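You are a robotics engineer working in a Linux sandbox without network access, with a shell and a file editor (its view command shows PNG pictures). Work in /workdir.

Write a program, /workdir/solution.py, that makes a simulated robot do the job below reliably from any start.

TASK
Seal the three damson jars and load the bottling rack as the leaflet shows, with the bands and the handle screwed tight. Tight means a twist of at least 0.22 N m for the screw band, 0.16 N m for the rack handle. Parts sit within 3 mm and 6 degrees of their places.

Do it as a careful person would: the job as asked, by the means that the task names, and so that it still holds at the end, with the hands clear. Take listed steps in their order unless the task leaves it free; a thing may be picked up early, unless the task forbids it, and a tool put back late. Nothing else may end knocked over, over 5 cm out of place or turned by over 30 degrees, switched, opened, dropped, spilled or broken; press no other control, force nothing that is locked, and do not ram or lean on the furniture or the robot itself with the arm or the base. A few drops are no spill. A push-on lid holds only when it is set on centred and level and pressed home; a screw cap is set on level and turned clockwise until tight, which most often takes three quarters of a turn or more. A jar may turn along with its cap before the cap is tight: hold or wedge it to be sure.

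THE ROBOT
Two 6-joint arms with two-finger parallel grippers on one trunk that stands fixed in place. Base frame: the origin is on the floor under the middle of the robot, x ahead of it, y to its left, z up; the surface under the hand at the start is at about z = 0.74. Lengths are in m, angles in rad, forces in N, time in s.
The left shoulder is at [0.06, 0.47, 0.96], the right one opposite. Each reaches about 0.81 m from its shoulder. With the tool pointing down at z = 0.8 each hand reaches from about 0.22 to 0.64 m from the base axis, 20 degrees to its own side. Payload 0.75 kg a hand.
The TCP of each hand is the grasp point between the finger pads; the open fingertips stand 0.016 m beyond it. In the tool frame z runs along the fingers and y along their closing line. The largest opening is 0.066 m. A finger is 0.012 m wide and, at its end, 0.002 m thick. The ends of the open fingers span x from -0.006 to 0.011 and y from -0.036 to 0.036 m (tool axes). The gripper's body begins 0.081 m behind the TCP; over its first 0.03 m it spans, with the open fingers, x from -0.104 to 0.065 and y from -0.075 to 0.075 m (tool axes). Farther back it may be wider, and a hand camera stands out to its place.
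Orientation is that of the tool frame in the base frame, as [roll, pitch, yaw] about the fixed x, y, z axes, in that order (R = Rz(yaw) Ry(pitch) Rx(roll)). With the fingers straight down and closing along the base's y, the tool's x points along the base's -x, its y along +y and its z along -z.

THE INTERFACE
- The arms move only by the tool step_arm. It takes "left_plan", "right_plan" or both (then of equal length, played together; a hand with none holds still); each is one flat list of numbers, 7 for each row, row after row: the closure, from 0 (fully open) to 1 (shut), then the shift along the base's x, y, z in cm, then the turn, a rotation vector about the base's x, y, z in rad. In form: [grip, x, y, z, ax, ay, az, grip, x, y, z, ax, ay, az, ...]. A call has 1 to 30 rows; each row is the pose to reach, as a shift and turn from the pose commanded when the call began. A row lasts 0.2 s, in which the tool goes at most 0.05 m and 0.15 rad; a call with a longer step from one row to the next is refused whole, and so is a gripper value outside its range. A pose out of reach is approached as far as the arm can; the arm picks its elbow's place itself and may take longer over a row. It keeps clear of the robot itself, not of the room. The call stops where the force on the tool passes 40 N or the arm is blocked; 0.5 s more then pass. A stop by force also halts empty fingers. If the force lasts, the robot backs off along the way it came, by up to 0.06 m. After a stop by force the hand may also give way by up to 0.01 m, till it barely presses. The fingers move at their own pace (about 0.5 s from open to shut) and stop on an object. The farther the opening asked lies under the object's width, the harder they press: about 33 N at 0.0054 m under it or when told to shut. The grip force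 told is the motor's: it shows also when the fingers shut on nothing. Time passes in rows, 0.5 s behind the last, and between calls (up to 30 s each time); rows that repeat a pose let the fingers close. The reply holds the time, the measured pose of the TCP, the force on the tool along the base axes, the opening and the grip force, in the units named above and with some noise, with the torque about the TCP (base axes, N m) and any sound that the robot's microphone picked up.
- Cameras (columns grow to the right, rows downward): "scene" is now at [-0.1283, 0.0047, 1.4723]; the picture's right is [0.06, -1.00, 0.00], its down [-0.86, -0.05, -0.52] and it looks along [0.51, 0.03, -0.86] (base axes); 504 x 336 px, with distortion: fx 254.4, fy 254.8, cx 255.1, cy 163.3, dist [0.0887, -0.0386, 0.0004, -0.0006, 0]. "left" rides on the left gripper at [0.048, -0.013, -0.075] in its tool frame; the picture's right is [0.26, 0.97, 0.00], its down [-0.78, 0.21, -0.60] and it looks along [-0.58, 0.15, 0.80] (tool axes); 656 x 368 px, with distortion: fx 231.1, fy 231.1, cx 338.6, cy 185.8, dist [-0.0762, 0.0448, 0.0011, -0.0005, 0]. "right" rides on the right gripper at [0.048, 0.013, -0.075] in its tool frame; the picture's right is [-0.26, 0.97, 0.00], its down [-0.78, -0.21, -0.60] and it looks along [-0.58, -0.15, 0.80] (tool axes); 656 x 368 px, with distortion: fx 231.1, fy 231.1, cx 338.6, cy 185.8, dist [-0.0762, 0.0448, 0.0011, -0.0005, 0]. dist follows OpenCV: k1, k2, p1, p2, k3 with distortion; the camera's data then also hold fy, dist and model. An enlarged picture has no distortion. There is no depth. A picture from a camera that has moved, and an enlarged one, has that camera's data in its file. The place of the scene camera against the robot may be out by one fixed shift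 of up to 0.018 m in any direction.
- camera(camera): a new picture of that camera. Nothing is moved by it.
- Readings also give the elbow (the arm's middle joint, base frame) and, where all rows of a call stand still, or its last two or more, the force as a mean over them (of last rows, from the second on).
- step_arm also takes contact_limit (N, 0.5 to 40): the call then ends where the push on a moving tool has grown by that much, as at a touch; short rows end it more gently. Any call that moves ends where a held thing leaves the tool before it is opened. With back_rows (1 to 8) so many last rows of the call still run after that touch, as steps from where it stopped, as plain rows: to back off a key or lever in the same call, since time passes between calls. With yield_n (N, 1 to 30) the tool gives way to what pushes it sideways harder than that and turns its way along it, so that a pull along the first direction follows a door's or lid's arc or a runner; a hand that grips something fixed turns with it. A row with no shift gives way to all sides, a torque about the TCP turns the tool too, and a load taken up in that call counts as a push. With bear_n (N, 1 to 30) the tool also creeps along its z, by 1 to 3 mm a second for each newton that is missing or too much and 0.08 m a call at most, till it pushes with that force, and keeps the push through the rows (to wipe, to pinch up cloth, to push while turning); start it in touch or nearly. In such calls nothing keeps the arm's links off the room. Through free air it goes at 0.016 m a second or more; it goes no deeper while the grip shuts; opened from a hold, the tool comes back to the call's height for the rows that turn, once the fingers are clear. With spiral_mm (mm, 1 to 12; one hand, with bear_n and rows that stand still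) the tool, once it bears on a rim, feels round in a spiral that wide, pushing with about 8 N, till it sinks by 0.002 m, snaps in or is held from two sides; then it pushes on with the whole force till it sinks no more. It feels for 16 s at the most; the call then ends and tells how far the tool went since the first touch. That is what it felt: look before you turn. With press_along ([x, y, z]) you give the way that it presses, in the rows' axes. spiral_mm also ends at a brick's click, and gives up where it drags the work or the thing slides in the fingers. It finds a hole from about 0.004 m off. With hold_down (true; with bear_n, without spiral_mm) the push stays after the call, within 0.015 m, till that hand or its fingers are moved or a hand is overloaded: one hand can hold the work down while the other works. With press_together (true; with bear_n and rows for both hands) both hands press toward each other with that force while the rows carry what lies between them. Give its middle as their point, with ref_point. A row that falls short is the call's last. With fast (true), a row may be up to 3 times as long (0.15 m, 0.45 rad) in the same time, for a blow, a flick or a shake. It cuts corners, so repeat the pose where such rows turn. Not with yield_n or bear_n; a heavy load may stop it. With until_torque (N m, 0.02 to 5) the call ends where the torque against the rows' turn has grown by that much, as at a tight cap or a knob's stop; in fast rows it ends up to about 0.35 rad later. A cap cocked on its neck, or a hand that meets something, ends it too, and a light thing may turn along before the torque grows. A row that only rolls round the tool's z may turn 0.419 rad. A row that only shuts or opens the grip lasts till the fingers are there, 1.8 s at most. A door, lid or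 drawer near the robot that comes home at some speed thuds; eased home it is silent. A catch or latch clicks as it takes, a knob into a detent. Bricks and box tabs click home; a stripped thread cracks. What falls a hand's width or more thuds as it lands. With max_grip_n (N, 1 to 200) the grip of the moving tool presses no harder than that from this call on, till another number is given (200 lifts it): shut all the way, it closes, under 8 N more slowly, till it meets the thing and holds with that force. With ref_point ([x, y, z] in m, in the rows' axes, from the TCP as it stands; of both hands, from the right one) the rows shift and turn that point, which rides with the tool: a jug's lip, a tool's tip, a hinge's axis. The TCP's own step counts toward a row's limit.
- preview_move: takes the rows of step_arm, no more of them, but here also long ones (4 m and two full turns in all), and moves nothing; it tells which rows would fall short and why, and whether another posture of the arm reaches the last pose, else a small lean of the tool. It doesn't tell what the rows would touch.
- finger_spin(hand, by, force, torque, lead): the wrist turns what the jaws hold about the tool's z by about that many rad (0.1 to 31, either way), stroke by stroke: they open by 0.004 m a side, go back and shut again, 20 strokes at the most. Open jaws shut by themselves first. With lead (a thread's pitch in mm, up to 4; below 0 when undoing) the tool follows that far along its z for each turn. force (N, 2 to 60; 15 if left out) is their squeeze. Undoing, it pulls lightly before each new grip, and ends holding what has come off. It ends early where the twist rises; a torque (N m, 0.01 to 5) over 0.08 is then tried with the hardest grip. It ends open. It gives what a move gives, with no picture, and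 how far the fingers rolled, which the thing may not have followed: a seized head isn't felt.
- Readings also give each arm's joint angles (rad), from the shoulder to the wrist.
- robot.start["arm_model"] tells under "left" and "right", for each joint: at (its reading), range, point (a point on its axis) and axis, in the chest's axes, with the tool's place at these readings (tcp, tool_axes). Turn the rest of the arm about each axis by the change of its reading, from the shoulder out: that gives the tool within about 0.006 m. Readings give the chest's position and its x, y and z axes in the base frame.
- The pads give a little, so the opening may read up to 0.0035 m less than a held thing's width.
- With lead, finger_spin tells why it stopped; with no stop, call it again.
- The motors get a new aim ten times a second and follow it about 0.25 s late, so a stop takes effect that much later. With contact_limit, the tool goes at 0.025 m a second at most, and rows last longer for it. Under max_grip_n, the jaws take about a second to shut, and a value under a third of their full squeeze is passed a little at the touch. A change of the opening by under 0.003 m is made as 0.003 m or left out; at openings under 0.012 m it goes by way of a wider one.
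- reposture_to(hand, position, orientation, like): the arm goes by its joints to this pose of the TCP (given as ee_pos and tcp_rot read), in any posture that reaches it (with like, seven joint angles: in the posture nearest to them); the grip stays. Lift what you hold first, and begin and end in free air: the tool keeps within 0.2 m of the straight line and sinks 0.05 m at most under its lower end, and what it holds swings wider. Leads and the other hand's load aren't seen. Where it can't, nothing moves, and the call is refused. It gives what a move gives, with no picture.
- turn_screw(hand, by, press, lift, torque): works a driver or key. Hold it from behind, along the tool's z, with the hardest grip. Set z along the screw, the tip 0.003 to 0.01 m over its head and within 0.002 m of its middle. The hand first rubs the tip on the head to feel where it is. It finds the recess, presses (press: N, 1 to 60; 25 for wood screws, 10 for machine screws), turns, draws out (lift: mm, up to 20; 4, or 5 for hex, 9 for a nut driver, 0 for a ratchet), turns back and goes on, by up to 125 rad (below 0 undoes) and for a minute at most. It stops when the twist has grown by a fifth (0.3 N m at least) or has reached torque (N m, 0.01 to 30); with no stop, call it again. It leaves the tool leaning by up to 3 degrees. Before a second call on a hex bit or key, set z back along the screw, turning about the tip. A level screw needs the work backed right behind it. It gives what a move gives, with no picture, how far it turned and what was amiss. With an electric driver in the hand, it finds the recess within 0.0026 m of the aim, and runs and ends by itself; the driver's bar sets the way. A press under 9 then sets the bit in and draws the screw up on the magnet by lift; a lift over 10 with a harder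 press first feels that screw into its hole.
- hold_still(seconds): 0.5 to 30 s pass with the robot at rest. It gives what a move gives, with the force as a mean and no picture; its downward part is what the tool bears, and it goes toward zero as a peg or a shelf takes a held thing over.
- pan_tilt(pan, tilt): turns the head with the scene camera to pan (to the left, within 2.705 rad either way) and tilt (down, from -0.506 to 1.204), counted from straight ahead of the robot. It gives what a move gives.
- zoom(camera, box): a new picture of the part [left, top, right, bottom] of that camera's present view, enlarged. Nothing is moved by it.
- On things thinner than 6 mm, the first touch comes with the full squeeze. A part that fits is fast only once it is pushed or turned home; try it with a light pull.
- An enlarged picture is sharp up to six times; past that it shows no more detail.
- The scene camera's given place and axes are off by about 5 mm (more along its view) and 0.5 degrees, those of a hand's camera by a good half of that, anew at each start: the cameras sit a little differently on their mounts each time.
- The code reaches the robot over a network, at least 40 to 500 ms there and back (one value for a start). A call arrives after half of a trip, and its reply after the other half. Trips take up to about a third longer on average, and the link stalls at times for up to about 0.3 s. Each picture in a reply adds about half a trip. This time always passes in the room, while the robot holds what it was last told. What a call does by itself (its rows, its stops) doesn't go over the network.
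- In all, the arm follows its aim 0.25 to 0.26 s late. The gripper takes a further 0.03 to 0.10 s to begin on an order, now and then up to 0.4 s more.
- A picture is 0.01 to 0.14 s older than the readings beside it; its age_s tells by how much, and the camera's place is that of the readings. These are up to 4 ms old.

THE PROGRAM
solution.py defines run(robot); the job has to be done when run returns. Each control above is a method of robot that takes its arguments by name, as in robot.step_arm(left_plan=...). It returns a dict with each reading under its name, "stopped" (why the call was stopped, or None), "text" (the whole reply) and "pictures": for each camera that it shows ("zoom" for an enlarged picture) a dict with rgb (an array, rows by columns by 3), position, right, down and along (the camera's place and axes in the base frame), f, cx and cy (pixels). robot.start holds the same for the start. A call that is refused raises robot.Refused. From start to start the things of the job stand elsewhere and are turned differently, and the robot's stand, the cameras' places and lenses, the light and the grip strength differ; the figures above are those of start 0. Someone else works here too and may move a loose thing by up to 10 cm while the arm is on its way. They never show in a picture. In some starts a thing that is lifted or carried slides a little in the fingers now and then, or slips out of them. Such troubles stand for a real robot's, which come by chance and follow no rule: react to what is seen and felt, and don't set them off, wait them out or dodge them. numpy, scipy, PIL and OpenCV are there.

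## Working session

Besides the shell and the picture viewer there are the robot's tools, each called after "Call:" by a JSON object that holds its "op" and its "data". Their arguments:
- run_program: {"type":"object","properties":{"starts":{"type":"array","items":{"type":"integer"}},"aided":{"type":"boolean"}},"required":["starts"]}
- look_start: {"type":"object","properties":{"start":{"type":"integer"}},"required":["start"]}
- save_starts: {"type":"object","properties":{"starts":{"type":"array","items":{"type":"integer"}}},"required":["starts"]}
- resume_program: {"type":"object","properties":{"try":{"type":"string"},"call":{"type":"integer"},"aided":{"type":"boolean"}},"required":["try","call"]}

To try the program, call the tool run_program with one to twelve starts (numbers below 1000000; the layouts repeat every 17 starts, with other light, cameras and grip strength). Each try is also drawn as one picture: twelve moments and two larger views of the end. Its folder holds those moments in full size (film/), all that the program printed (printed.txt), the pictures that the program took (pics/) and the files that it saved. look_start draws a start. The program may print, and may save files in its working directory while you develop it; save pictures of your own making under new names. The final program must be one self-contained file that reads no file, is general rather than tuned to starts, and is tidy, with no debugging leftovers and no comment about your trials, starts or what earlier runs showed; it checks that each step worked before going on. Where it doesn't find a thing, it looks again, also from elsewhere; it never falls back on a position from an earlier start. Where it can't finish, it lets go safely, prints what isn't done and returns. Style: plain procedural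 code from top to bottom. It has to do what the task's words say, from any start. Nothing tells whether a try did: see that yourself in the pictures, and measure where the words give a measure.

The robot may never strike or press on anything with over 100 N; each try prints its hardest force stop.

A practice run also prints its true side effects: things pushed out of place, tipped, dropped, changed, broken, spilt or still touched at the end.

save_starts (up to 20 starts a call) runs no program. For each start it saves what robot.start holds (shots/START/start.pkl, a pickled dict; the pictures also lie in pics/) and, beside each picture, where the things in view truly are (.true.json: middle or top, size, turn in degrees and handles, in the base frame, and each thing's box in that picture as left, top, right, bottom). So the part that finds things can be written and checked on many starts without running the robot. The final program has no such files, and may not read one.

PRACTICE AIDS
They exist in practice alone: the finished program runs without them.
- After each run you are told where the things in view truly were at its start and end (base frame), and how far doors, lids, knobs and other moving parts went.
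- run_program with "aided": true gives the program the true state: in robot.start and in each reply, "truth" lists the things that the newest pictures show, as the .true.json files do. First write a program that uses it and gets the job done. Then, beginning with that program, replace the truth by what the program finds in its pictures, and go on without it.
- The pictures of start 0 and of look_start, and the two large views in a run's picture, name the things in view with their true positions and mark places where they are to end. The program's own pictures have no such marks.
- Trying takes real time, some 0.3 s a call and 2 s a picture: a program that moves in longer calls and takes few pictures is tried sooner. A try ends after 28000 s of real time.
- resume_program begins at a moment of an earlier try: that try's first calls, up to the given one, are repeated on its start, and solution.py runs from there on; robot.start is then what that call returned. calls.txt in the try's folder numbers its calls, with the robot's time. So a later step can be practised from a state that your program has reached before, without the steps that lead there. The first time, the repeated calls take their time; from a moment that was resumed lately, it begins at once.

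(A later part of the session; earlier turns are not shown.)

```bash
cd /workdir && cat src/a_core.py src/d_motion.py
```

```text
"""Seal three damson jars and load the bottling rack as the leaflet shows."""
import itertools

import cv2
import numpy as np
from scipy.optimize import least_squares
from scipy.spatial.transform import Rotation

# ---------------------------------------------------------------- geometry

TABLE = 0.74
UP = np.array([0.0, 0.0, 1.0])
EYE = np.eye(3)
DOWN = np.diag([-1.0, 1.0, -1.0])


def norm(v):
    return float(np.linalg.norm(v))


def unit(v):
    return np.asarray(v, float) / max(norm(v), 1e-12)


def cross(a, b):
    return np.array([a[1] * b[2] - a[2] * b[1], a[2] * b[0] - a[0] * b[2], a[0] * b[1] - a[1] * b[0]])


def rx(a):
    c, s = np.cos(a), np.sin(a)
    return np.array([[1, 0, 0], [0, c, -s], [0, s, c]])


def ry(a):
    c, s = np.cos(a), np.sin(a)
    return np.array([[c, 0, s], [0, 1, 0], [-s, 0, c]])


def rz(a):
    c, s = np.cos(a), np.sin(a)
    return np.array([[c, -s, 0], [s, c, 0], [0, 0, 1]])


def turn(v):
    """The rotation matrix of a rotation vector."""
    return cv2.Rodrigues(np.asarray(v, float))[0]


def turn_of(R):
    """The rotation vector of a rotation matrix."""
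    return Rotation.from_matrix(R).as_rotvec()


def angle(a, b):
    return float(np.arctan2(norm(cross(a, b)), np.dot(a, b)))


def swing(a, b):
    """The smallest rotation that takes direction a to direction b."""
    axis = cross(a, b)
    if norm(axis) < 1e-9:
        axis = cross(a, [0.6, 0.7, 0.3])
    return turn(unit(axis) * angle(a, b))


def heading(a):
    return np.array([np.cos(a), np.sin(a), 0.0])


def compose(a, b):
    """Poses are (position, rotation) pairs; this is pose b, given in frame a, in a's own frame of reference."""
    return a[0] + a[1] @ b[0], a[1] @ b[1]


def invert(a):
    return -a[1].T @ a[0], a[1].T


def shifted(a, d):
    return a[0] + d, a[1]


# ---------------------------------------------------------------- the arms' kinematics

SIDE = {"left": -1, "right": 1}
OTHER = {"left": "right", "right": "left"}
SHOULDER = {hand: np.array([0.06, -0.47 * s, 0.96]) for hand, s in SIDE.items()}
UPPER_ARM = np.array([0.05955, 0.0, 0.3])
FOREARM = 0.3
WRIST_TO_TCP = 0.1997
LINK_TO_TOOL = np.array([[0, 0, 1.0], [0, 1, 0], [-1, 0, 0]])
# Joint ranges that are used: the elbow stays bent and the wrist stays away from its straight, singular posture.
JOINT_MIN = np.array([-1.2, -1.1, 0.42, -2.9, 0.28, -2.97])
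JOINT_MAX = np.array([1.7, 1.21, 2.9, 2.9, 2.12, 2.97])
OVERRUN = np.array([0.05, 0.01, 0.02, 0.05, 0.04, 0.05])  # how far a move that is under way may pass them
MAX_OPENING = 0.066

ARM = {}


def chain(hand, q):
    """The nominal tool pose at joint angles q, with the joints' axes and a point on each."""
    s, base = SIDE[hand], SHOULDER[hand]
    waist = rz(s * q[0])
    upper = waist @ ry(q[1])
    fore = upper @ ry(q[2] - np.pi / 2)
    rolled = fore @ rx(s * q[3])
    palm = rolled @ ry(q[4]) @ rx(s * q[5])
    elbow = base + upper @ UPPER_ARM
    wrist = elbow + FOREARM * fore[:, 0]
    axes = np.array([s * UP, waist[:, 1], waist[:, 1], s * fore[:, 0], rolled[:, 1], s * palm[:, 0]])
    points = np.array([base, base, elbow, wrist, wrist, wrist])
    return wrist + WRIST_TO_TCP * palm[:, 0], palm @ LINK_TO_TOOL, axes, points


def forward(hand, q):
    return chain(hand, q)[:2]


def inverse(hand, pose):
    """Joint angles for a nominal tool pose, or None where it is out of reach."""
    s, palm = SIDE[hand], pose[1] @ LINK_TO_TOOL.T
    w = pose[0] - WRIST_TO_TCP * palm[:, 0] - SHOULDER[hand]
    out, a, d = np.hypot(w[0], w[1]), norm(UPPER_ARM), norm(w)
    if not 0.05 < d < a + FOREARM - 1e-4:
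        return None
    kink = np.arctan2(UPPER_ARM[0], UPPER_ARM[2])
    waist = np.arctan2(w[1], w[0])
    lift = np.arctan2(out, w[2]) - np.arccos((a * a + d * d - FOREARM ** 2) / (2 * a * d)) - kink
    bend = np.pi - np.arccos((a * a + FOREARM ** 2 - d * d) / (2 * a * FOREARM)) + kink
    M = (rz(waist) @ ry(lift + bend - np.pi / 2)).T @ palm
    return np.array([s * waist, lift, bend, s * np.arctan2(M[1, 0], -M[2, 0]),
                     np.arccos(np.clip(M[0, 0], -1, 1)), s * np.arctan2(M[0, 1], M[0, 2])])


def gravity_levers(q):
    """How hard the arm's weight pulls on each joint, as a lever arm in m."""
    pitch = q[1] + q[2] - np.pi / 2
    upper = UPPER_ARM[0] * np.cos(q[1]) + UPPER_ARM[2] * np.sin(q[1])
    palm = 0.03 * (np.cos(pitch) * np.cos(q[4]) - np.sin(pitch) * np.cos(q[3]) * np.sin(q[4]))
    fore = 0.52 * FOREARM * np.cos(pitch) + palm
    twist = -0.03 * np.cos(pitch) * np.sin(q[3]) * np.sin(q[4])
    nod = 0.03 * (np.cos(pitch) * np.cos(q[3]) * np.cos(q[4]) - np.sin(pitch) * np.sin(q[4]))
    return np.array([0.0, 0.83 * upper + fore, fore, twist, nod, 0.0])


# An arm's errors: joint zeros (6), bending under its weight (6), base shift and turn (6), camera shift and turn (6).
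ERROR_SPREAD = np.array([0.02, 0.02, 0.02, 0.03, 0.03, 0.04, 1e-6, 0.03, 0.06, 0.1, 0.1, 1e-6,
                         0.008, 0.008, 0.008, 0.01, 0.01, 0.01, 0.004, 0.004, 0.004, 0.008, 0.008, 0.008])


def camera_pose(hand, q, errors=None):
    """Where a hand's camera truly is when its arm reads q."""
    e = ARM[hand]["errors"] if errors is None else errors
    p, R = forward(hand, q + e[:6] + e[6:12] * gravity_levers(q))
    B = turn(e[15:18])
    flange = SHOULDER[hand] + e[12:15] + B @ (p - SHOULDER[hand]), B @ R
    mount = ARM[hand]["mount"]
    return compose(flange, (mount[0] + e[18:21], turn(e[21:24]) @ mount[1]))


def tool_pose(hand, q=None):
    """Where the fingers truly are when the arm reads q (by default: now)."""
    return compose(camera_pose(hand, ARM[hand]["q"] if q is None else q), ARM[hand]["fingers"])


def joints_for(hand, pose, margin=0.0):
    """The readings at which the fingers truly have this pose, or None where the arm cannot take it."""
    e, mount = ARM[hand]["errors"], ARM[hand]["mount"]
    camera = compose(pose, invert(ARM[hand]["fingers"]))
    p, R = compose(camera, invert((mount[0] + e[18:21], turn(e[21:24]) @ mount[1])))
    B = turn(-e[15:18])
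    q = inverse(hand, (SHOULDER[hand] + B @ (p - SHOULDER[hand] - e[12:15]), B @ R))
    if q is None:
        return None
    q = q - e[:6]
    q = q - e[6:12] * gravity_levers(q)
    q[5] = (q[5] + np.pi) % (2 * np.pi) - np.pi
    return q if (q > JOINT_MIN + margin).all() and (q < JOINT_MAX - margin).all() else None




# ---------------------------------------------------------------- moving the arms

WORLD = {"parts": [], "boxes": {}, "mishaps": []}
# The joints are springs with friction: N m per rad, and the sag and half dead band in rad (per m of gravity lever).
STIFFNESS = np.array([43.0, 265.0, 227.0, 10.6, 37.1, 10.4])
SAG = np.array([0.0, 0.076, 0.04, 0.45, 0.45, 0.0])
DEAD_BAND = np.array([0.002, 0.008, 0.0065, 0.003, 0.0045, 0.003])
BAND_PER_SAG = np.array([0.0, 0.53, 0.4, 0.0, 0.0, 0.0])
SHOULDER_LAG = 0.075  # further behind its command than this, the shoulder has no torque left to lift the arm
EASY_LOAD, HARD_LOAD = 0.032, 0.035  # the shoulder's sag at which it lifts with ease, and at which it may not lift at all
JOINT_SCATTER = np.array([0.0013, 0.0018, 0.0027, 0.0025, 0.0025, 0.0022])
FAR_OFF = np.array([0.025] * 3 + [0.12] * 3)  # m and rad by which a free tool never misses its goal
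NO_PUSH = np.zeros(6)


def read_pose(reply, hand):
    return np.array(reply[hand + "_ee_pos"]), Rotation.from_euler("xyz", reply[hand + "_tcp_rot"]).as_matrix()


def take_readings(reply):
    """Note the jaws' openings and the joint angles; these come in coarse steps, so the tool's pose refines them."""
    for hand, arm in ARM.items():
        if hand + "_ee_pos" in reply:
            rough, weights = np.delete(reply[hand + "_joint angles"], 2), np.array([6, 6, 6, 0.6, 0.6, 0.6])
            (p, R), (p0, R0) = read_pose(reply, hand), forward(hand, rough)
            J, miss = weights[:, None] * jacobian(hand, rough), weights * np.r_[p - p0, turn_of(R @ R0.T)]
            arm["q"] = rough + np.linalg.solve(J.T @ J + np.eye(6), J.T @ miss)
            arm["width"] = reply[hand + "_gripper_width"]


def order(name, **arguments):
    try:
        reply = getattr(WORLD["robot"], name)(**arguments)
    except WORLD["robot"].Refused as refusal:
        raise RuntimeError(f"{name} was refused: {refusal}") from None
    take_readings(reply)
    return reply


def jacobian(hand, q, point=(0.0, 0.0, 0.0)):
    """How a point of the tool shifts, and the tool turns, with each joint."""
    p, R, axes, points = chain(hand, q)
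    return np.vstack([np.cross(axes, p + R @ point - points).T, axes.T])


def aim_for(hand, q, way, push=NO_PUSH):
    """The command that leaves the readings at q, each joint coming its way (1, -1, 0), while the tool exerts push."""
    arm = ARM[hand]
    sag = SAG * gravity_levers(q) - jacobian(hand, q).T @ (push + np.r_[0, 0, arm["weight"], 0, 0, 0]) / STIFFNESS
    return q - sag - arm["sag"] + way * (DEAD_BAND + BAND_PER_SAG * np.abs(sag) + arm["band"])


def shoulder_load(hand, q, weight):
    """How far (rad) the shoulder sags under the arm and a weight (N) in the hand."""
    return SAG[1] * gravity_levers(q)[1] + weight * norm((forward(hand, q)[0] - SHOULDER[hand])[:2]) / STIFFNESS[1]


def send(hand, aims, **options):
    """Command joint angles one after the other, a row each; steps too long for a row are divided."""
    arm, poses, last = ARM[hand], [], ARM[hand]["aim"]
    for aim in aims:
        a, b = forward(hand, last), forward(hand, aim)
        n = int(max(norm(b[0] - a[0]) / 0.042, norm(turn_of(b[1] @ a[1].T)) / 0.135)) + 1
        poses += [last + (aim - last) * (i + 1) / n for i in range(n)]
        last = aim
    while poses:
        start, plan = forward(hand, arm["aim"]), []
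        for aim in poses[:30]:
            p, R = forward(hand, aim)
            plan += [arm["closure"], *(100 * (p - start[0])), *turn_of(R @ start[1].T)]
        reply = order("step_arm", **{hand + "_plan": [float(x) for x in plan]}, **options)
        arm["aim"], poses = poses[:30][-1], poses[30:]
        trouble = reply["stopped"] or any("out of reach" in key for key in reply)
        if trouble:
            arm["aim"], arm["lost"] = aim_for(hand, arm["q"], 0), True
            raise RuntimeError(f"the {hand} arm was stopped: {reply['stopped'] or 'out of reach'}")
    return reply


def recover_command(hand):
    """After a stop the arm's command is not known; give it an absolute one where it stands."""
    arm = ARM[hand]
    aim = aim_for(hand, np.clip(arm["q"], JOINT_MIN, JOINT_MAX), 0)
    p, R = forward(hand, aim)
    order("reposture_to", hand=hand, position=p.tolist(), orientation=Rotation.from_matrix(R).as_euler("xyz").tolist(),
          like=np.insert(aim, 2, 0.0).tolist())
    arm["aim"], arm["lost"] = aim, False


def drive(hand, path, push=NO_PUSH, free=True, **options):
    """Lead the readings through the joint angles of path. In free air, the miss teaches the arm's sag and friction."""
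    arm = ARM[hand]
    at, way, run, aims = arm["q"].copy(), np.zeros(6), np.zeros(6), []
    for q in path:
        step = np.where(np.abs(q - at) > 0.0005, q - at, 0)
        run = np.where(step * run < 0, 0, run) + step
        way = np.sign(run)
        if not aims:
            aims.append(aim_for(hand, at, 0.8 * way, push))
        spare = SHOULDER_LAG - (at - aim_for(hand, at, -1, push))[1]
        rows = int(max(0.0, -step[1]) / max(0.006, 1.4 * spare)) + 1
        aims += [aim_for(hand, at + step * (i + 1) / rows, way, push) for i in range(rows)]
        at = at + step
    reply = send(hand, aims + [aims[-1], aim_for(hand, at, 0, push)], **options)
    if free and (np.abs(jacobian(hand, at) @ (arm["q"] - at)) > FAR_OFF).any():
        arm["lost"] = True
        raise RuntimeError(f"the {hand} arm has not got where it was sent")
    if free:
        miss = np.clip(arm["q"] - at, -0.01, 0.01) * (np.abs(run) > 0.004)
        arm["sag"] = np.clip(arm["sag"] + 0.2 * miss, -0.015, 0.015)
        arm["band"] = np.clip(arm["band"] - 0.1 * way * miss, -0.5 * DEAD_BAND, DEAD_BAND)
    return reply


def reachable(hand, pose):
    """Joint angles for a pose; where that is just out of reach, the tool leans a little, its wrist towards the shoulder."""
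    hinge = unit(cross(pose[1][:, 2], pose[0] - SHOULDER[hand]))
    for lean in (0.0, 0.012, 0.025, 0.04, 0.06, 0.09):
        q = joints_for(hand, (pose[0], turn(lean * hinge) @ pose[1]), -OVERRUN)
        if q is not None:
            return q
    raise RuntimeError(f"the {hand} arm cannot reach there")


def between(a, b, share):
    """The pose this share of the way from a to b."""
    return a[0] + share * (b[0] - a[0]), turn(share * turn_of(b[1] @ a[1].T)) @ a[1]


def line_to(hand, pose, step):
    """Joint angles along the straight way from the fingers' present pose."""
    start = tool_pose(hand)
    n = int(max(norm(pose[0] - start[0]) / step, norm(turn_of(pose[1] @ start[1].T)) / 0.1)) + 1
    path = [joints_for(hand, between(start, pose, (i + 1) / n)) for i in range(n - 1)]
    return [q for q in path if q is not None] + [reachable(hand, pose)]


def glide(hand, pose, step=0.012, **options):
    return drive(hand, line_to(hand, pose, step), **options)


def settle(hand, pose, point, slack, tries=6, up=UP):
    """Bring a point of the tool to within slack (m along x, y and up, and rad) of its place in pose.

    Every joint that moves adds its own scatter, so each try moves those that give it the best chance.
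    """
    goal, scale = pose[0] + pose[1] @ point, np.diag(1 / np.r_[slack, slack[3], 3 * slack[3]])
    scale[:2, 2] = -up[:2] / slack[:2]
    for attempt in range(tries + 1):
        q, now = ARM[hand]["q"], tool_pose(hand)
        miss = scale @ np.r_[goal - now[0] - now[1] @ point, turn_of(pose[1] @ now[1].T)]
        if norm(miss) < 1 + 0.7 * attempt / tries or attempt == tries:
            return norm(miss)
        J, choices = scale @ jacobian(hand, q, point), []
        for pick in range(1, 64):
            used = np.array([pick >> j & 1 for j in range(6)], bool)
            step = np.zeros(6)
            step[used] = np.linalg.solve(J[:, used].T @ J[:, used] + 100 * np.eye(used.sum()), J[:, used].T @ miss)
            rest, spread = miss - J @ step, (J * used * JOINT_SCATTER ** 2) @ J.T + 0.3 * np.eye(6)
            choices.append((rest @ np.linalg.solve(spread, rest) + np.linalg.slogdet(spread)[1], step))
        drive(hand, [q + min(choices, key=lambda choice: choice[0])[1]])


def set_jaws(hand, width, force=200):
    """Open the jaws to a width, or with width 0 shut them with no more than this force; gives the opening."""
    ARM[hand]["closure"] = float(np.clip(1 - width / MAX_OPENING, 0, 1))
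    send(hand, [ARM[hand]["aim"]] * (3 if width else 5), max_grip_n=force)
    return ARM[hand]["width"]


def start_arms(robot):
    WORLD["robot"] = robot
    for hand in SIDE:
        lens = read_view(robot.start["pictures"][hand])
        mount = compose(invert(read_pose(robot.start, hand)), lens["pose"])
        ARM[hand] = {"lens": lens, "mount": mount, "fingers": invert(mount), "errors": np.zeros(24), "closure": 0.0,
                     "sag": np.zeros(6), "band": np.zeros(6), "weight": 0.0, "lost": True, "held": None}
    take_readings(robot.start)
    for hand in SIDE:
        recover_command(hand)
```

```bash
cd /workdir && cat src/h_plan.py src/e_space.py
```

```text
# ---------------------------------------------------------------- choosing grips

STROKE_STEP = np.pi / 24
REGRIP_COST = 5.0
UPRIGHT = (0, 12, -12, 24, -24, 35, -35, 45, -45, 55)
LYING = (0, 10, 20, 30, 35, -35, 45, -45, 55, -55, 65, -65, 78, -78, 90, -90, 110, -110)
# Where a part is held: height on it (mm), width there (mm), how far off its axis (mm), how far behind the fingertips
# (mm), a cost, and the angles (degrees) between the tool and the part's axis.
HOLDS = {
    "jar": [(79, 53, 0, 7, 0, UPRIGHT)],
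    "ring": [(1.2, 5, 23.5, 4.4, 0, UPRIGHT), (1.2, 5, -23.5, 4.4, 0, UPRIGHT)],
    "lid": [(5, 52, 0, 4.2, 0, UPRIGHT)],
    "band": [(15, 60, 0, 8, 0, UPRIGHT)],
    "handle": [(117, 34, 0, 7, 0, LYING), (83, 15, 0, 4, 1, (70, -70, 90, -90, 110, -110))],
    "thermometer": [(91.5, 42, 0, 7, 0, LYING), (66, 4.5, 0, 5, 1, (70, -70, 90, -90, 110, -110, 128, -128, 136, -136)),
                    (45, 4.5, 0, 6, 1, (150, -150, 165, -165))],
}
# The angles between which the hand's camera sees both a part and the seat that it goes into.
SEAT_LEAN = {"jar": (-46, 36), "lid": (-46, 46), "band": (-46, 46), "handle": (-1, 21), "thermometer": (-1, 36)}
WEIGHT = {"jar": 2.7, "ring": 0.2, "lid": 0.2, "band": 0.2, "handle": 0.8, "thermometer": 0.2}


def pad_point(up, below):
    """The middle of the finger's face where it stands this far above its lowest corner, up being a tool direction."""
    rim = np.array([finger_section(back, 0, 1)[corner] for back, corner in ((40, 0), (0, 0), (0, 2), (40, 2))])
    heights = rim @ up - (rim @ up).min() - below
    cuts = [a + (b - a) * p / (p - q) for a, b, p, q in zip(rim, rim[1:], heights, heights[1:]) if p * q < 0]
    return np.mean(cuts, axis=0) * [1, 0, 1]


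def grips(kind):
    """The ways to hold a part; "pose" is the part's pose in the tool's frame."""
    found = []
    for height, width, aside, back, cost, leans in HOLDS[kind]:
        for lean in np.radians(leans):
            R = (ry(-lean) @ DOWN).T
            pad = np.array([PAD - 0.07e-3 * back, 0, TIP - back / 1e3])
            if kind in ("ring", "lid"):
                pad = pad_point(R[:, 2], back / 1e3)
            found.append({"pose": (pad - R @ [0, aside / 1e3, height / 1e3], R), "pad": pad, "lean": lean, "number": len(found),
                          "cost": cost + 0.15 * (lean < 0) + 2 * max(0, -lean - 0.25) * (kind in FLAT),
                          "width": width / 1e3, "opening": min(MAX_OPENING, (width + (8 if width < 20 else 16)) / 1e3)})
    return found


def mishaps(kind, hand, grip):
    """How often this grip has been taken without the move ending well."""
    return WORLD["mishaps"].count((kind, hand, grip["number"]))


def way_out(tool):
    """The direction in which open fingers come and go."""
    return unit(UP - tool[1][:, 2])


def posture_cost(q):
    """Stretched, twisted and nearly singular postures are less exact."""
    limits = np.exp(-(np.minimum(q - JOINT_MIN, JOINT_MAX - q)) / 0.12).sum()
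    return float(limits + 2 * np.exp((JOINT_MIN[2] - q[2]) / 0.3) + 0.25 * q[3] ** 2 + 0.02 * q[5] ** 2)


def tool_at(pose, grip, spin):
    return compose((pose[0], pose[1] @ rz(spin)), invert(grip["pose"]))


def stance_cost(hand, tool, spheres, skip, bound=np.inf, rise=0.02):
    """How awkward it is to have the tool there and to come and go; infinite where it cannot be done."""
    askew = 6 * tool[1][2, 1] ** 2
    q = joints_for(hand, tool, 0.02) if tool[1][2, 2] < -0.4 and askew < bound else None
    if q is None or posture_cost(q) + askew > bound:
        return np.inf
    around = arm_spheres(hand, q, spheres)
    solid = around[around[:, 3] > 0]
    room = min(gap(around, skip, 0.015), gap(solid, skip, 0.02) - 0.004, headroom(solid) - 0.004)
    out = joints_for(hand, shifted(tool, 0.035 * way_out(tool)), 0.02)
    up = joints_for(hand, shifted(tool, rise * UP), 0.02)
    if room < 0.001 or headroom(around) < -0.004 or out is None or up is None or np.abs(up - q).max() > 1:
        return np.inf
    for share in (0.5, 1):
        room = min(room, gap(around + np.r_[0.035 * share * way_out(tool), 0], skip, 0.015))
    cost = max(posture_cost(q), posture_cost(up)) + 2.5 * np.exp(-room / 0.004) + askew
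    cost += 300 * max(0.0, -headroom(around))
    return cost if room > 0.001 else np.inf


def spins(pose):
    """Turns about a part's axis that are worth trying; the first has the jaws level."""
    axis = pose[1][:, 2]
    if abs(axis[2]) > 0.985:
        return np.arange(24) * np.pi / 12
    level = pose[1].T @ cross(UP, axis)
    first = np.arctan2(level[1], level[0]) - np.pi / 2
    return [first + half + off for off in (0, 0.2, -0.2, 0.35, -0.35, 0.5, -0.5, 0.6, -0.6) for half in (0, np.pi)]


def best_stance(hand, pose, grip, skip, rise=0.02):
    """The cost and tool pose of the best way to have the jaws round a part that has this pose."""
    spheres, best = hand_spheres(grip["opening"]), (np.inf, None)
    for spin in spins(pose):
        tool = tool_at(pose, grip, spin)
        cost = stance_cost(hand, tool, spheres, skip, best[0], rise)
        if cost < best[0]:
            best = cost, tool
    return best


def stances(kind, pose, skip, rise=0.02):
    """For each hand and grip (by its number) that can be had at this pose, the cost."""
    found = {}
    for hand in SIDE:
        if norm((pose[0] - SHOULDER[hand])[:2]) < 0.8 + HEIGHT[kind]:
            for number, grip in enumerate(grips(kind)):
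                cost, tool = best_stance(hand, pose, grip, skip, rise)
                if tool is not None:
                    cost += grip["cost"] + mishaps(kind, hand, grip)
                    cost += 400 * max(0.0, shoulder_load(hand, joints_for(hand, tool), WEIGHT[kind]) - EASY_LOAD)
                    found[hand, number] = cost + 1.5 * (1 + tool[1][2, 2])
    return found


def best_stroke(hand, pose, grip, skip):
    """Tool poses, a step apart, along the longest clockwise turn of a part that this grip can make."""
    spheres, run, best = hand_spheres(grip["opening"]), [], []
    tools = [tool_at(pose, grip, -i * STROKE_STEP) for i in range(round(2 * np.pi / STROKE_STEP))]
    free = [stance_cost(hand, tool, spheres, skip, 3.0) < np.inf for tool in tools]
    for tool, usable in zip(2 * tools, 2 * free):
        if not usable or run and np.abs(joints_for(hand, tool) - joints_for(hand, run[-1])).max() > 3 * STROKE_STEP:
            run = []
        run = run + [tool] if usable else []
        best = max(best, run, key=len)
    return best


# ---------------------------------------------------------------- choosing the next move

def lying_on(part):
    """The loose parts that lie over this one."""
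    def covered(a, b):
        eye = a["pose"][0] + 50 * UP
        p, R = b["pose"]
        return hidden(R.T @ (eye - p), (outline(a["kind"], a["pose"], eye, 0.002)[0] - p) @ R, SHAPE[b["kind"]]).sum()

    return [other for other in loose() if other is not part and covered(part, other) > covered(other, part)]


def resting_poses(part):
    """Poses in which a part can be put down on the bare table: some for each arm and some for both."""
    kind, table = part["kind"], WORLD["table"]
    spots = [p for p in table_grid(0.02).reshape(-1, 3) if cv2.pointPolygonTest(table, p[:2].tolist(), True) > 0.02]
    room = np.array([gap(np.r_[p + 0.008 * UP, 0][None], [part], 0.1) for p in spots])
    far = np.array([[norm((p - SHOULDER[hand])[:2]) for hand in SIDE] for p in spots])
    chosen, poses = [], []
    for awkward in 2 * [np.abs(far[:, 0] - 0.43), np.abs(far[:, 1] - 0.43), far.max(1), 2 * far.max(1)]:
        fresh = np.array([all(norm(p - other) > 0.07 for other in chosen) for p in spots])
        chosen.append(spots[np.argmax(np.minimum(room, SIZE[kind] + 0.04) - 0.2 * awkward + fresh + (room > 0.04))])
    tilts = {"handle": (0, 88.3), "thermometer": (78, 90, 180)}.get(kind, (0,))
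    for spot, tilt in itertools.product(chosen, np.radians(tilts)):
        for a in np.arange(8 if np.sin(tilt) > 0.5 else 1) * np.pi / 4:
            R = rz(a) @ ry(tilt)
            pose = np.r_[(spot - 0.7 * HEIGHT[kind] * R[:, 2])[:2], resting(kind, R)], R
            spheres = carried(pose, part_spheres(kind))
            if gap(spheres, [part]) > 0.012 and cv2.pointPolygonTest(table, pose[0][:2].tolist(), True) > 0:
                poses.append(pose)
    return poses


def detour(part, starts, goals):
    """The cheapest way to a grip among goals by putting the part down once or twice.

    Gives its cost, and the first move: hand and grip number, and the pose to put it down in.
    """
    stops = [(pose, with_full_rack(stances, part["kind"], pose, [part])) for pose in resting_poses(part)]
    held, best = {key: (cost, key, None) for key, cost in starts.items()}, (np.inf, None, None)
    for _ in range(2):
        before, held = held, {}
        for pose, here in stops:
            shared = [key for key in here if key in before]
            if shared:
                key = min(shared, key=lambda key: before[key][0] + here[key])
                cost, first, stop = before[key]
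                cramped = 60 * (0.03 - gap(carried(pose, part_spheres(part["kind"])), [part]))
                for then in here:
                    total = cost + here[key] + here[then] + cramped + REGRIP_COST
                    if total < held.get(then, (np.inf,))[0]:
                        held[then] = total, first, stop or pose
        for key in set(held) & set(goals):
            if held[key][0] + goals[key] < best[0]:
                best = (held[key][0] + goals[key],) + held[key][1:]
    return best


def seat_stances(kind, place, part):
    """The costs of the grips that can seat a part."""
    found = stances(kind, seat_of(kind, place), [part] + stack(place), DEPTH[kind] + 0.015)
    leans, (least, most) = [np.degrees(grip["lean"]) for grip in grips(kind)], SEAT_LEAN.get(kind, (-90, 90))
    return {key: cost * (3 if kind == "handle" else 1.5) for key, cost in found.items() if least < leans[key[1]] < most}


def clearing_move(part, depth=0):
    """The move (part, hand and grip, pose) that puts a part, or first what is in its way, aside."""
    starts = stances(part["kind"], part["pose"], [part])
    if lying_on(part) or not starts:
        return unblocking_move(part, depth)
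    _, key, pose = detour(part, starts, {(hand, n): 0.5 * grip["cost"] + 2 * abs(abs(grip["lean"]) - 0.8) for hand in SIDE
                                         for n, grip in enumerate(grips(part["kind"]))})
    if key is None:
        raise RuntimeError(f"the {part['kind']} cannot be put aside")
    return part, key, pose


def unblocking_move(part, depth=0):
    """The move that takes away what lies on a part or keeps the fingers from it."""
    spheres = carried(part["pose"], part_spheres(part["kind"]))
    near = [other for other in loose() if other is not part and gap_to_part(spheres, other["kind"], other["pose"]) < 0.12]
    freeing = [some for n in (1, 2) for some in itertools.combinations(near, n)
               if not lying_on(part) and stances(part["kind"], part["pose"], [part, *some])]
    if depth > 2 or not freeing and not lying_on(part):
        raise RuntimeError(f"the {part['kind']} cannot be reached")
    return clearing_move((lying_on(part) or freeing[0])[0], depth + 1)


def with_full_rack(function, *arguments):
    """The function's result as it would be with a jar in each cup."""
    parts = WORLD["parts"]
    WORLD["parts"] = parts + [{"kind": "jar", "pose": shifted(seat_of("jar", place), 0.006 * UP), "done": True}
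                              for place in open_places("jar")]
    result = function(*arguments)
    WORLD["parts"] = parts
    return result


def in_the_way(part, kind):
    """Whether a part has to go before those of this kind are loaded: it lies on the rack, or jars would shut it in."""
    lowered = carried(shifted(part["pose"], -0.004 * UP), part_spheres(part["kind"]))
    if any(other.get("done") and gap_to_part(lowered, other["kind"], other["pose"]) < 0 for other in WORLD["parts"]):
        return True
    arguments = part["kind"], part["pose"], [part]
    return part["kind"] != kind == "jar" and not with_full_rack(stances, *arguments) and bool(stances(*arguments))


def next_move(kind):
    """What to do next for a part of this kind: the part, the hand and grip, and a place's number or a pose to go to."""
    parts, places = loose(kind), open_places(kind)
    for other in loose():
        if in_the_way(other, kind):
            return clearing_move(other)
    if not parts:
        raise RuntimeError(f"no {kind} is found")
    starts = [{} if lying_on(part) else stances(kind, part["pose"], [part]) for part in parts]
    goals = [seat_stances(kind, place, parts[0]) for place in places]
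    direct = {(i, j): min([(start[key] + goal[key], key) for key in start if key in goal] + [(3 * REGRIP_COST, ())])
              for i, start in enumerate(starts) for j, goal in enumerate(goals)}
    pairings = [list(zip(some, order_)) for some in itertools.permutations(range(len(parts)), min(len(parts), len(places)))
                for order_ in itertools.permutations(range(len(places)), len(some))]
    pairs = min(pairings, key=lambda pairs: sum(direct[pair][0] for pair in pairs))
    i, j = max(pairs, key=lambda pair: (bool(starts[pair[0]]), min(goals[pair[1]].values(), default=0)))
    if not starts[i]:
        return unblocking_move(parts[i])
    cost, key = direct[i, j]
    if cost > 2 * REGRIP_COST:
        longer, first, pose = detour(parts[i], starts[i], goals[j])
        if longer < cost or not key:
            if first is None:
                raise RuntimeError(f"no way is found to bring the {kind} to its place")
            return parts[i], first, pose
    return parts[i], key, places[j]


# ---------------------------------------------------------------- free space

PAD = 0.0023  # the middle of the fingertips lies this far along the tool's x
TIP = 0.016
DECK = (np.array([-0.1, 0.0, 0.7]), EYE), np.array([0.272, 0.8, 0.135])
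WALL = (np.array([0.4, -0.82, 1.0]), EYE), np.array([1.0, 0.2, 1.0])
PARK = np.array([0.0, -0.28, 1.85, 0.0, 1.57, 0.0])


def finger_section(back, width, side):
    """The corners of a finger's cross-section this far (mm) behind its tip, in the tool's frame."""
    return [(x / 1e3, side * (width / 2 + y / 1e3), TIP - back / 1e3)
            for x in (-2.6 - 0.385 * back, 7.1 + 0.25 * back) for y in (0.1 * back, min(1.7 + 0.5 * back, 27))]


def hand_spheres(width):
    """Spheres (x, y, z, radius in the tool's frame) that cover the gripper, its camera and the wrist."""
    spheres = []
    for side in (-1, 1):
        for back in (0, 4, 9, 15, 22, 30, 39, 49, 60, 72):
            a, b, c, d = np.array(finger_section(back, width, side))
            spheres += [(*p, 0.0) for p in (a, b, c, d, (a + c) / 2, (b + d) / 2)]
    body = [(0, y, -85, 23) for y in (-56, -28, 0, 28, 56)] + [(52, y, -82, 17) for y in (-14, 14)]
    body += [(30, 0, -95, 22), (-50, 0, -110, 29), (-80, 0, -112, 31)] + [(0, 0, z, 38) for z in (-120, -160, -200)]
    return np.vstack([spheres, np.array(body) / 1e3])


def part_spheres(kind):
    """Points over a part's outside, as spheres of no size in its own frame."""
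    rims = [r * heading(a) + z * UP for _, _, _, r, z0, z1, _ in SHAPE[kind]
            for z in np.linspace(z0, z1, int((z1 - z0) / 0.015) + 2)
            for a in np.linspace(0, 2 * np.pi, 12 if r > 0.01 else 4, endpoint=False)]
    return np.column_stack([rims, np.zeros(len(rims))])


def carried(pose, spheres):
    return np.column_stack([pose[0] + spheres[:, :3] @ pose[1].T, spheres[:, 3]])


def gap_to_part(spheres, kind, pose):
    """The least distance from the spheres to a part; below zero they are in it."""
    P = (spheres[:, :3] - pose[0]) @ pose[1]
    x, y, r_in, r_out, z0, z1 = np.array([t[:6] for t in SHAPE[kind]]).T[:, :, None]
    r = np.hypot(P[:, 0] - x, P[:, 1] - y)
    dr, dz = np.maximum(r - r_out, np.where(r_in > 0.01, r_in - r, -1)), np.maximum(z0 - P[:, 2], P[:, 2] - z1)
    outside = np.hypot(np.maximum(dr, 0), np.maximum(dz, 0))
    return float((outside + np.minimum(np.maximum(dr, dz), 0) - spheres[:, 3]).min())


def gap_to_box(spheres, pose, half):
    d = np.abs((spheres[:, :3] - pose[0]) @ pose[1]) - half
    return float((np.linalg.norm(np.maximum(d, 0), axis=1) + np.minimum(d.max(1), 0) - spheres[:, 3]).min())


def gap_to_boxes(spheres, *names):
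    return min([1.0] + [gap_to_box(spheres, *box) for name in names for box in WORLD["boxes"].get(name, ())])


def gap(spheres, skip=(), enough=0.03):
    """The least distance, up to enough, from the spheres to the things on the table and the room around it."""
    low, high = spheres[:, :3].min(0) - 0.04 - enough, spheres[:, :3].max(0) + 0.04 + enough
    gaps = [enough, gap_to_box(spheres, *DECK) - 0.01, gap_to_box(spheres, *WALL), gap_to_boxes(spheres, *WORLD["boxes"])]
    for part in WORLD["parts"]:
        p = part["pose"][0]
        if not part.get("hand") and not any(part is other for other in skip):
            if (p > low - SIZE[part["kind"]]).all() and (p < high + SIZE[part["kind"]]).all():
                gaps.append(gap_to_part(spheres, part["kind"], part["pose"]))
    return min(gaps)


def headroom(spheres):
    return float((spheres[:, 2] - spheres[:, 3]).min()) - TABLE


def arm_spheres(hand, q, tool_spheres):
    """Spheres over the forearm and all that the tool carries, at readings q."""
    elbow, wrist = chain(hand, q)[3][2:4]
    forearm = [(*(elbow + share * (wrist - elbow)), 0.04) for share in (0.0, 0.25, 0.5, 0.75)]
    return np.vstack([carried(tool_pose(hand, q), tool_spheres), forearm])


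def tool_spheres(hand):
    """The gripper as it is, with the part it holds."""
    spheres, part = hand_spheres(ARM[hand]["width"]), ARM[hand]["held"]
    return spheres if part is None else np.vstack([spheres, carried(part["grip"], part_spheres(part["kind"]))])


def raised(hand, q, height):
    """Joint angles that lift the tool straight up, or where that is out of reach, by the shoulder."""
    pose = tool_pose(hand, q)
    higher = joints_for(hand, shifted(pose, height * UP))
    if higher is not None and np.abs(higher - q).max() < 0.8:
        return higher
    return q - np.array([0, height / max(0.25, norm((pose[0] - SHOULDER[hand])[:2])), 0, 0, 0, 0])


def upright(hand, q):
    """Joint angles like q at which a jar in the hand is upright."""
    part = ARM[hand]["held"]
    if part is None or part["kind"] != "jar":
        return q
    p, R = tool_pose(hand, q)
    level = joints_for(hand, (p, swing(R @ part["grip"][1][:, 2], UP) @ R))
    return level if level is not None and np.abs(level - q).max() < 1.0 else q


def joint_path(hand, stations):
    """Steps of a row's length from one set of joint angles to the next."""
    path = []
    for a, b in zip(stations, stations[1:]):
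        n = int(max(norm(forward(hand, b)[0] - forward(hand, a)[0]) / 0.03, np.abs(b - a).max() / 0.12)) + 1
        path += [upright(hand, a + (b - a) * (i + 1) / n) for i in range(n)]
    return path


def climb(hand, q, level):
    """Joint angles from q straight up, step by step, till the tool is at this level over the table."""
    way = [q]
    while tool_pose(hand, way[-1])[0][2] < TABLE + level and len(way) < 16:
        way.append(raised(hand, way[-1], 0.025))
    return way


def travel(hand, goal):
    """Take the arm to joint angles goal, over whatever stands in the way."""
    if ARM[hand]["lost"]:
        recover_command(hand)
    start, spheres, best = ARM[hand]["q"], tool_spheres(hand), (-np.inf, None)

    def room(q):
        around = arm_spheres(hand, q, spheres)
        return min(gap(around), headroom(around))

    ends = [(tool_pose(hand, q)[0], min(room(q), 0.02) - 0.002) for q in (start, goal)]
    for level in (0.0, 0.06, 0.1, 0.14, 0.18, 0.22, 0.26, 0.3, 0.34):
        up, down = climb(hand, start, level), climb(hand, goal, level)[::-1]
        path = joint_path(hand, up + up[1:][-1:] + down[:-1][:1] + down)
        rooms = np.array([room(q) for q in path])
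        needs = [min([0.02] + [need + 0.3 * norm((tool_pose(hand, q)[0] - p)[:2]) for p, need in ends]) for q in path]
        spare = (rooms - needs).min()
        if spare > best[0] and rooms.min() > min(ends[0][1], ends[1][1], 0.006) - 0.003:
            best = spare, path
        if spare >= 0:
            break
    if best[1] is None:
        raise RuntimeError(f"no free way for the {hand} arm")
    drive(hand, best[1])


def park(hand):
    goal = upright(hand, PARK)
    if np.abs(ARM[hand]["q"] - goal).max() > 0.1:
        travel(hand, goal)
```

```bash
cd /workdir && cat src/i_hands.py src/k_main.py
```

```text
# ---------------------------------------------------------------- taking and setting down

SQUEEZE = {"ring": 12, "lid": 25}
LEAST_FIT = {"jar": 0.38, "ring": 0.45, "lid": 0.45, "band": 0.45, "handle": 0.55, "thermometer": 0.42, "rack": 0.55}


def covers_of(part):
    """All parts but this one, where they now are."""
    return [(other["kind"], compose(tool_pose(other["hand"]), other["grip"]) if other.get("hand") else other["pose"])
            for other in WORLD["parts"] if other is not part]


def refit(view, part, search, spread, reach=0.001, sway=0.0):
    """Find a part again near where it is thought to be; tells whether it is there.

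    With sway (rad), it is also tried leaning by that much.
    """
    kind, pose, covers = part["kind"], part["pose"], covers_of(part)
    fit = align([view], [(kind, pose)], spread, search, covers, reach)
    if sway and fit["good"] < 0.8:
        leaning = polish([view], kind, pose, search, sway, covers)
        fit = leaning if leaning["good"] > fit["good"] + 0.1 and leaning["count"] > 0.6 * fit["count"] else fit
    if fit["good"] < LEAST_FIT[kind] or fit["count"] < 40:
        return False
    part["pose"] = fit["pose"]
    return True


def see_rack(view):
    """Find the rack again, and with it all that it holds; tells whether it is seen."""
    rack = WORLD["rack"]
    before, rack["pose"] = rack["pose"], levelled(rack["pose"])
    if refit(view, rack, 0.012, [0.004, 0.004, 0.0015, 0.004, 0.004, 0.02], 0.0007):
        move_rack(rack["pose"])
        return True
    rack["pose"] = before
    return False


def in_sight(hand, q, kind, pose, near, reach=0.05):
    """The share of a part's edges within reach of a point that a hand's camera would see at readings q."""
    arm = ARM[hand]
    view = dict(arm["lens"], pose=camera_pose(hand, q), tool=tool_pose(hand, q))
    mask_fingers(view, arm["width"])
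    held = [(arm["held"]["kind"], compose(view["tool"], arm["held"]["grip"]))] if arm["held"] else []
    covers = [other for other in others_than() if other[1] is not pose]
    every, (P, pixels, _) = seen_edges(view, kind, pose)[0], seen_edges(view, kind, pose, held + covers)
    seen = P[in_view(view, pixels, 12)]
    return (np.linalg.norm(seen - near, axis=1) < reach).sum() / ((np.linalg.norm(every - near, axis=1) < reach).sum() + 1)


def look_from(hand, tool, rises, part, near, reach=0.05):
    """Take the tool over a pose, by one of the rises, to where its camera has the best view of a part near a point."""
    spheres, choices, steps = tool_spheres(hand), [], np.linspace(-1.2e3, 1.2e3, 7) * reach
    for offset in lattice(steps, steps, 1e3 * np.array(rises)):
        q = joints_for(hand, shifted(tool, offset), 0.02)
        room = gap(arm_spheres(hand, q, spheres), (), 0.016) if q is not None and norm(offset[:2]) < 1.3 * reach else 0
        if room > 0.008:
            steep = unit(camera_pose(hand, q)[0] - near)[2]
            choices.append((in_sight(hand, q, part["kind"], part["pose"], near, reach) + 0.5 * min(steep, 0.85)
                            - 0.1 * norm(offset) / reach - 0.05 * posture_cost(q) + 15 * room, q))
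    if not choices:
        raise RuntimeError(f"the {hand} arm cannot get over the {part['kind']}")
    travel(hand, max(choices, key=lambda choice: choice[0])[1])


def stance(hand, pose, grip, skip, rise=0.02):
    tool = best_stance(hand, pose, grip, skip, rise)[1]
    if tool is None:
        raise RuntimeError(f"the {hand} hand has no room there")
    return tool


def facing(pose, grip, tool):
    """The tool pose for this grip on a part that is turned most nearly like tool."""
    R = pose[1].T @ tool[1] @ grip["pose"][1]
    return tool_at(pose, grip, np.arctan2(R[1, 0] - R[0, 1], R[0, 0] + R[1, 1]))


def holds(hand, grip):
    """Whether the jaws have stopped at the width of this grip."""
    return max(0.0015, grip["width"] - 0.005) < ARM[hand]["width"] < grip["width"] + 0.003


def close_in(hand, tool, pad):
    """Bring the open jaws straight in from close by; gives how far off they end, in units of what is to be expected."""
    settle(hand, shifted(tool, 0.02 * way_out(tool)), pad, [0.0015, 0.0015, 0.003, 0.03], 3)
    glide(hand, shifted(tool, 0.002 * UP), 0.005, free=False)
    return settle(hand, tool, pad, [0.0015, 0.0015, 0.001, 0.03], 5)


def reach_round(hand, part, grip, tool):
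    """Look at a part from close by and bring the open jaws round it, the tool being turned about like tool."""
    kind = part["kind"]
    sway = 0.06 if kind in TILTS or part["pose"][1][2, 2] < 0.998 else 0.01
    spread = [0.01, 0.01, 0.004 if part.get("done") else 0.002, sway, sway, sway]
    park(OTHER[hand])
    set_jaws(hand, grip["opening"])
    for tolerance in (4, 8):
        for distance, search in ((0.06, 0.02), (0.022, 0.004)):
            q = joints_for(hand, shifted(tool, distance * way_out(tool)))
            travel(hand, reachable(hand, shifted(tool, 0.035 * way_out(tool))) if q is None else q)
            if not refit(hand_view(hand, surroundings(kind, part["pose"], search + 0.003)), part, search, spread):
                forget(part)
                raise RuntimeError(f"the {kind} is not where it was")
            tool = facing(part["pose"], grip, tool)
        if close_in(hand, tool, grip["pad"]) < tolerance:
            return
        glide(hand, shifted(tool, 0.03 * way_out(tool)), 0.007, free=False)
    raise RuntimeError(f"the fingers do not get round the {kind}")


def grasp(hand, part, grip, tool, force):
    """Shut the jaws on a part; gives the tool's pose just before they shut. The grip counts as a mishap till all is well."""
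    WORLD["mishaps"].append((part["kind"], hand, grip["number"]))
    reach_round(hand, part, grip, tool)
    tool = tool_pose(hand)
    set_jaws(hand, 0, force)
    if not holds(hand, grip):
        raise RuntimeError(f"the jaws have missed the {part['kind']}")
    return tool


def lift(hand):
    """Raise the held part straight up till it is free of what it was in or round."""
    arm = ARM[hand]
    kind, pose = arm["held"]["kind"], compose(tool_pose(hand), arm["held"]["grip"])
    points = np.vstack([carried(other[1], part_spheres(other[0])) for other in others_than()])[:, :3]
    near = points[np.linalg.norm((points - middle(kind, pose))[:, :2], axis=1) < RADIUS[kind] + 0.005]
    height = max(0.04, near[:, 2].max(initial=0) - TABLE - headroom(carried(pose, part_spheres(kind))) + 0.015)
    drive(hand, [raised(hand, arm["q"], z) for z in np.r_[0.003, 0.008, np.arange(0.015, height, 0.012), height]])


def take(hand, part, grip):
    """Grip a part; the jaws have centred it between them."""
    arm, kind = ARM[hand], part["kind"]
    tool = grasp(hand, part, grip, stance(hand, part["pose"], grip, [part]), SQUEEZE.get(kind, 200))
    p, R = compose(invert(tool), part["pose"])
    centre = p + R[:, 2] * ((grip["pad"] - p) @ R[:, 2])
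    square = swing(R[:, 2], R[:, 2] * [1, 0, 1])
    part["grip"] = centre * [1, 0, 1] + grip["pose"][0] * [0, 1, 0] + square @ (p - centre), square @ R
    part["hold"], part["hand"], arm["held"], arm["weight"] = grip, hand, part, WEIGHT[kind]


def see_foot(view):
    """Learn from a close picture of a long part's foot how it has swung between the fingers."""
    part = ARM[view["hand"]]["held"]
    kind, pose, covers = part["kind"], compose(view["tool"], part["grip"]), covers_of(part)
    pad = view["tool"][0] + view["tool"][1] @ part["hold"]["pad"]
    fit = refine(lambda motion: [(view, None) + seen_edges(view, kind, moved(pose, pad, motion), covers)],
                 pad, [0.0001] * 3 + [0.01] * 3, np.zeros(6), 0.0008)
    part["grip"] = compose(invert(view["tool"]), moved(pose, pad, fit["motion"]))


def see_held(view):
    """Learn how the held part has slid, and swung about the jaws' closing line; tells whether it is seen."""
    part, (p, R) = ARM[view["hand"]]["held"], view["tool"]
    kind, pose, covers = part["kind"], compose(view["tool"], part["grip"]), covers_of(part)
    if kind == "jar":
        best = align([view], [(kind, pose)], [0.001] * 3 + [0.02] * 3, 0.0, covers)
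    else:
        best = {"good": -1.0}
        for swung in (0.0, 0.15, -0.15, 0.3, -0.3, 0.45, -0.45):
            trial = moved(pose, p + R @ part["hold"]["pad"], np.r_[0, 0, 0, swung * R[:, 1]])
            fit = align([view], [(kind, trial)], [0.003] * 3 + [0.06] * 3, 0.007, covers, 0.002)
            best = fit if fit["good"] > best["good"] + 0.07 else best
            if best["good"] > 0.65:
                break
    seen = best["good"] > LEAST_FIT[kind] and best["count"] >= 40
    part["pose"] = best["pose"] if seen else pose
    part["grip"] = compose(invert(view["tool"]), part["pose"])
    return seen


def check_grip(hand, points=(), needed=True):
    """See how the part lies in the fingers, in a picture that also shows the points; gives that picture."""
    part = ARM[hand]["held"]
    view = hand_view(hand, np.vstack([surroundings(part["kind"], compose(tool_pose(hand), part["grip"]), 0.01), *points]))
    if not holds(hand, part["hold"]):
        raise RuntimeError(f"the {part['kind']} has slipped")
    if not see_held(view) and needed and part["kind"] != "jar":
        raise RuntimeError(f"the {part['kind']} is not in the fingers as it was")
    return view


def tool_for(hand, pose, like, skip):
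    """The tool pose, turned about like this one if it can be, that brings the held part to a pose; or None."""
    part = ARM[hand]["held"]
    grip = dict(part["hold"], pose=part["grip"])
    tool = facing(pose, grip, like)
    if joints_for(hand, tool, 0.01) is not None and angle(tool[1][:, 2], like[1][:, 2]) < 0.15:
        return tool
    return best_stance(hand, pose, grip, skip)[1]


def height_over(hand, pose):
    return compose(tool_pose(hand), ARM[hand]["held"]["grip"])[0][2] - pose[0][2]


def let_go(hand, opening):
    """Stop pressing, open the jaws and draw them away."""
    arm, tool = ARM[hand], tool_pose(hand)
    if arm["held"]:
        arm["held"].update(pose=compose(tool, arm["held"]["grip"]), hand=None)
    arm["held"], arm["weight"] = None, 0.0
    drive(hand, [arm["q"]], free=False)
    set_jaws(hand, opening)
    glide(hand, shifted(tool, 0.035 * way_out(tool)), 0.007)


def release(hand):
    """Lower the held part the last bit on to the table, let go and see how it has come to rest."""
    part, tool = ARM[hand]["held"], tool_pose(hand)
    drop = headroom(carried(compose(tool, part["grip"]), part_spheres(part["kind"]))) + 0.001
    glide(hand, shifted(tool, -drop * UP), 0.002, free=False)
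    let_go(hand, part["hold"]["opening"])
    view = hand_view(hand, surroundings(part["kind"], part["pose"], 0.02))
    if not refit(view, part, 0.006, [0.005] * 3 + [0.08] * 3) and not inspect(part):
        forget(part)
        raise RuntimeError(f"the {part['kind']} has not stayed where it was put")


def put_down(hand, pose):
    """Lay the held part on the table."""
    part = ARM[hand]["held"]
    tool = stance(hand, pose, part["hold"], [part])
    travel(hand, raised(hand, reachable(hand, tool), 0.05))
    check_grip(hand, needed=False)
    tool = tool_for(hand, pose, tool, [part]) or tool
    glide(hand, shifted(tool, (0.008 - headroom(carried(compose(tool, part["grip"]), part_spheres(part["kind"])))) * UP))
    release(hand)


def draw_in(hand):
    """Draw a part that is too heavy to lift at this reach towards the shoulder and leave it there; tells whether it did."""
    arm, tool, spheres, ways = ARM[hand], tool_pose(hand), tool_spheres(hand), []

    def load(q):
        return max(EASY_LOAD, shoulder_load(hand, q, arm["weight"]))

    if load(arm["q"]) < HARD_LOAD:
        return False
    room = min(0.008, gap(arm_spheres(hand, arm["q"], spheres)) - 0.0005)
    for veer in (0.0, 0.3, -0.3, 0.6, -0.6, 0.9, -0.9):
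        way, inward = [arm["q"]], rz(veer) @ unit((SHOULDER[hand] - tool[0]) * [1, 1, 0])
        while load(way[-1]) > EASY_LOAD and len(way) < 60:
            q = joints_for(hand, shifted(tool, 0.002 * len(way) * inward + 0.004 * UP))
            if q is None or gap(arm_spheres(hand, q, spheres)) < room:
                break
            way.append(q)
        ways.append(way)
    way = min(ways, key=lambda way: load(way[-1]))
    if len(way) < 10:
        return False
    drive(hand, way[1:], free=False)
    release(hand)
    return True


def back_off():
    """After something went wrong: get the hands clear, keeping hold of what is still in them."""
    for hand, arm in ARM.items():
        if arm["held"] and not holds(hand, arm["held"]["hold"]):
            forget(arm["held"])
            arm["held"], arm["weight"] = None, 0.0
        if not arm["held"] and arm["closure"] == 1:
            set_jaws(hand, arm["width"] + 0.012)
        if arm["lost"]:
            recover_command(hand)
        if arm["held"]:
            lift(hand)
        elif tool_pose(hand)[0][2] < TABLE + 0.2:
            drive(hand, [raised(hand, arm["q"], z) for z in (0.01, 0.025, 0.045)])


# ---------------------------------------------------------------- the job

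MOST_FAILURES = 10
TROUBLE = (RuntimeError, ValueError)


def empty_hands():
    for hand, arm in ARM.items():
        if arm["held"]:
            part = arm["held"]
            put_down(hand, min(resting_poses(part), key=lambda pose: best_stance(hand, pose, part["hold"], [part])[0]))


def slack(kind):
    """The parts of this kind that are in their places but still have to be screwed tight."""
    return [part for part in WORLD["parts"] if part["kind"] == kind in TIGHT and part.get("done") and not part.get("tight")]


def make_move(kind):
    """Bring a part of this kind, or one that is in its way, one move further."""
    part, (hand, number), goal = next_move(kind)
    take(hand, part, grips(part["kind"])[number])
    if not draw_in(hand):
        lift(hand)
        (put_in if isinstance(goal, int) else put_down)(hand, goal)
    WORLD["mishaps"].pop()


def take_stock(kind, wary):
    """Empty the hands and see where everything is, parts of this kind in the rack included."""
    back_off()
    empty_hands()
    if "head error" not in WORLD:
        get_bearings()
    adopt(survey(wary), kind)
    search_table(wary)


def load(kind):
    """Put all parts of a kind in their places; after a failure, look at everything anew and go on."""
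    failures, in_doubt = 0, missing(kind)
    for _ in range(50):
        if not slack(kind) and not open_places(kind):
            return
        try:
            if in_doubt:
                take_stock(kind, "table" in WORLD)
                in_doubt = False
            elif slack(kind):
                screw(slack(kind)[0])
            else:
                make_move(kind)
        except TROUBLE as trouble:
            failures, in_doubt = failures + 1, True
            if failures > MOST_FAILURES:
                raise
            print(f"Trying again: {trouble}.")
    raise RuntimeError(f"the {kind} does not get to its place")


def finish_safely():
    """Put down what is still held and take the hands out of the way."""
    for _ in range(4):
        try:
            back_off()
            empty_hands()
            for hand in SIDE:
                park(hand)
            return
        except TROUBLE as trouble:
            print(f"While clearing up: {trouble}.")


def run(robot):
    to_do = list(STEPS)
    try:
        start_arms(robot)
        order("pan_tilt", pan=0.08, tilt=0.9)
        while to_do:
            load(to_do[0])
            to_do.pop(0)
    except TROUBLE as trouble:
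        print(f"Giving up: {trouble}. Not done: {', '.join(to_do)}.")
    finish_safely()
```

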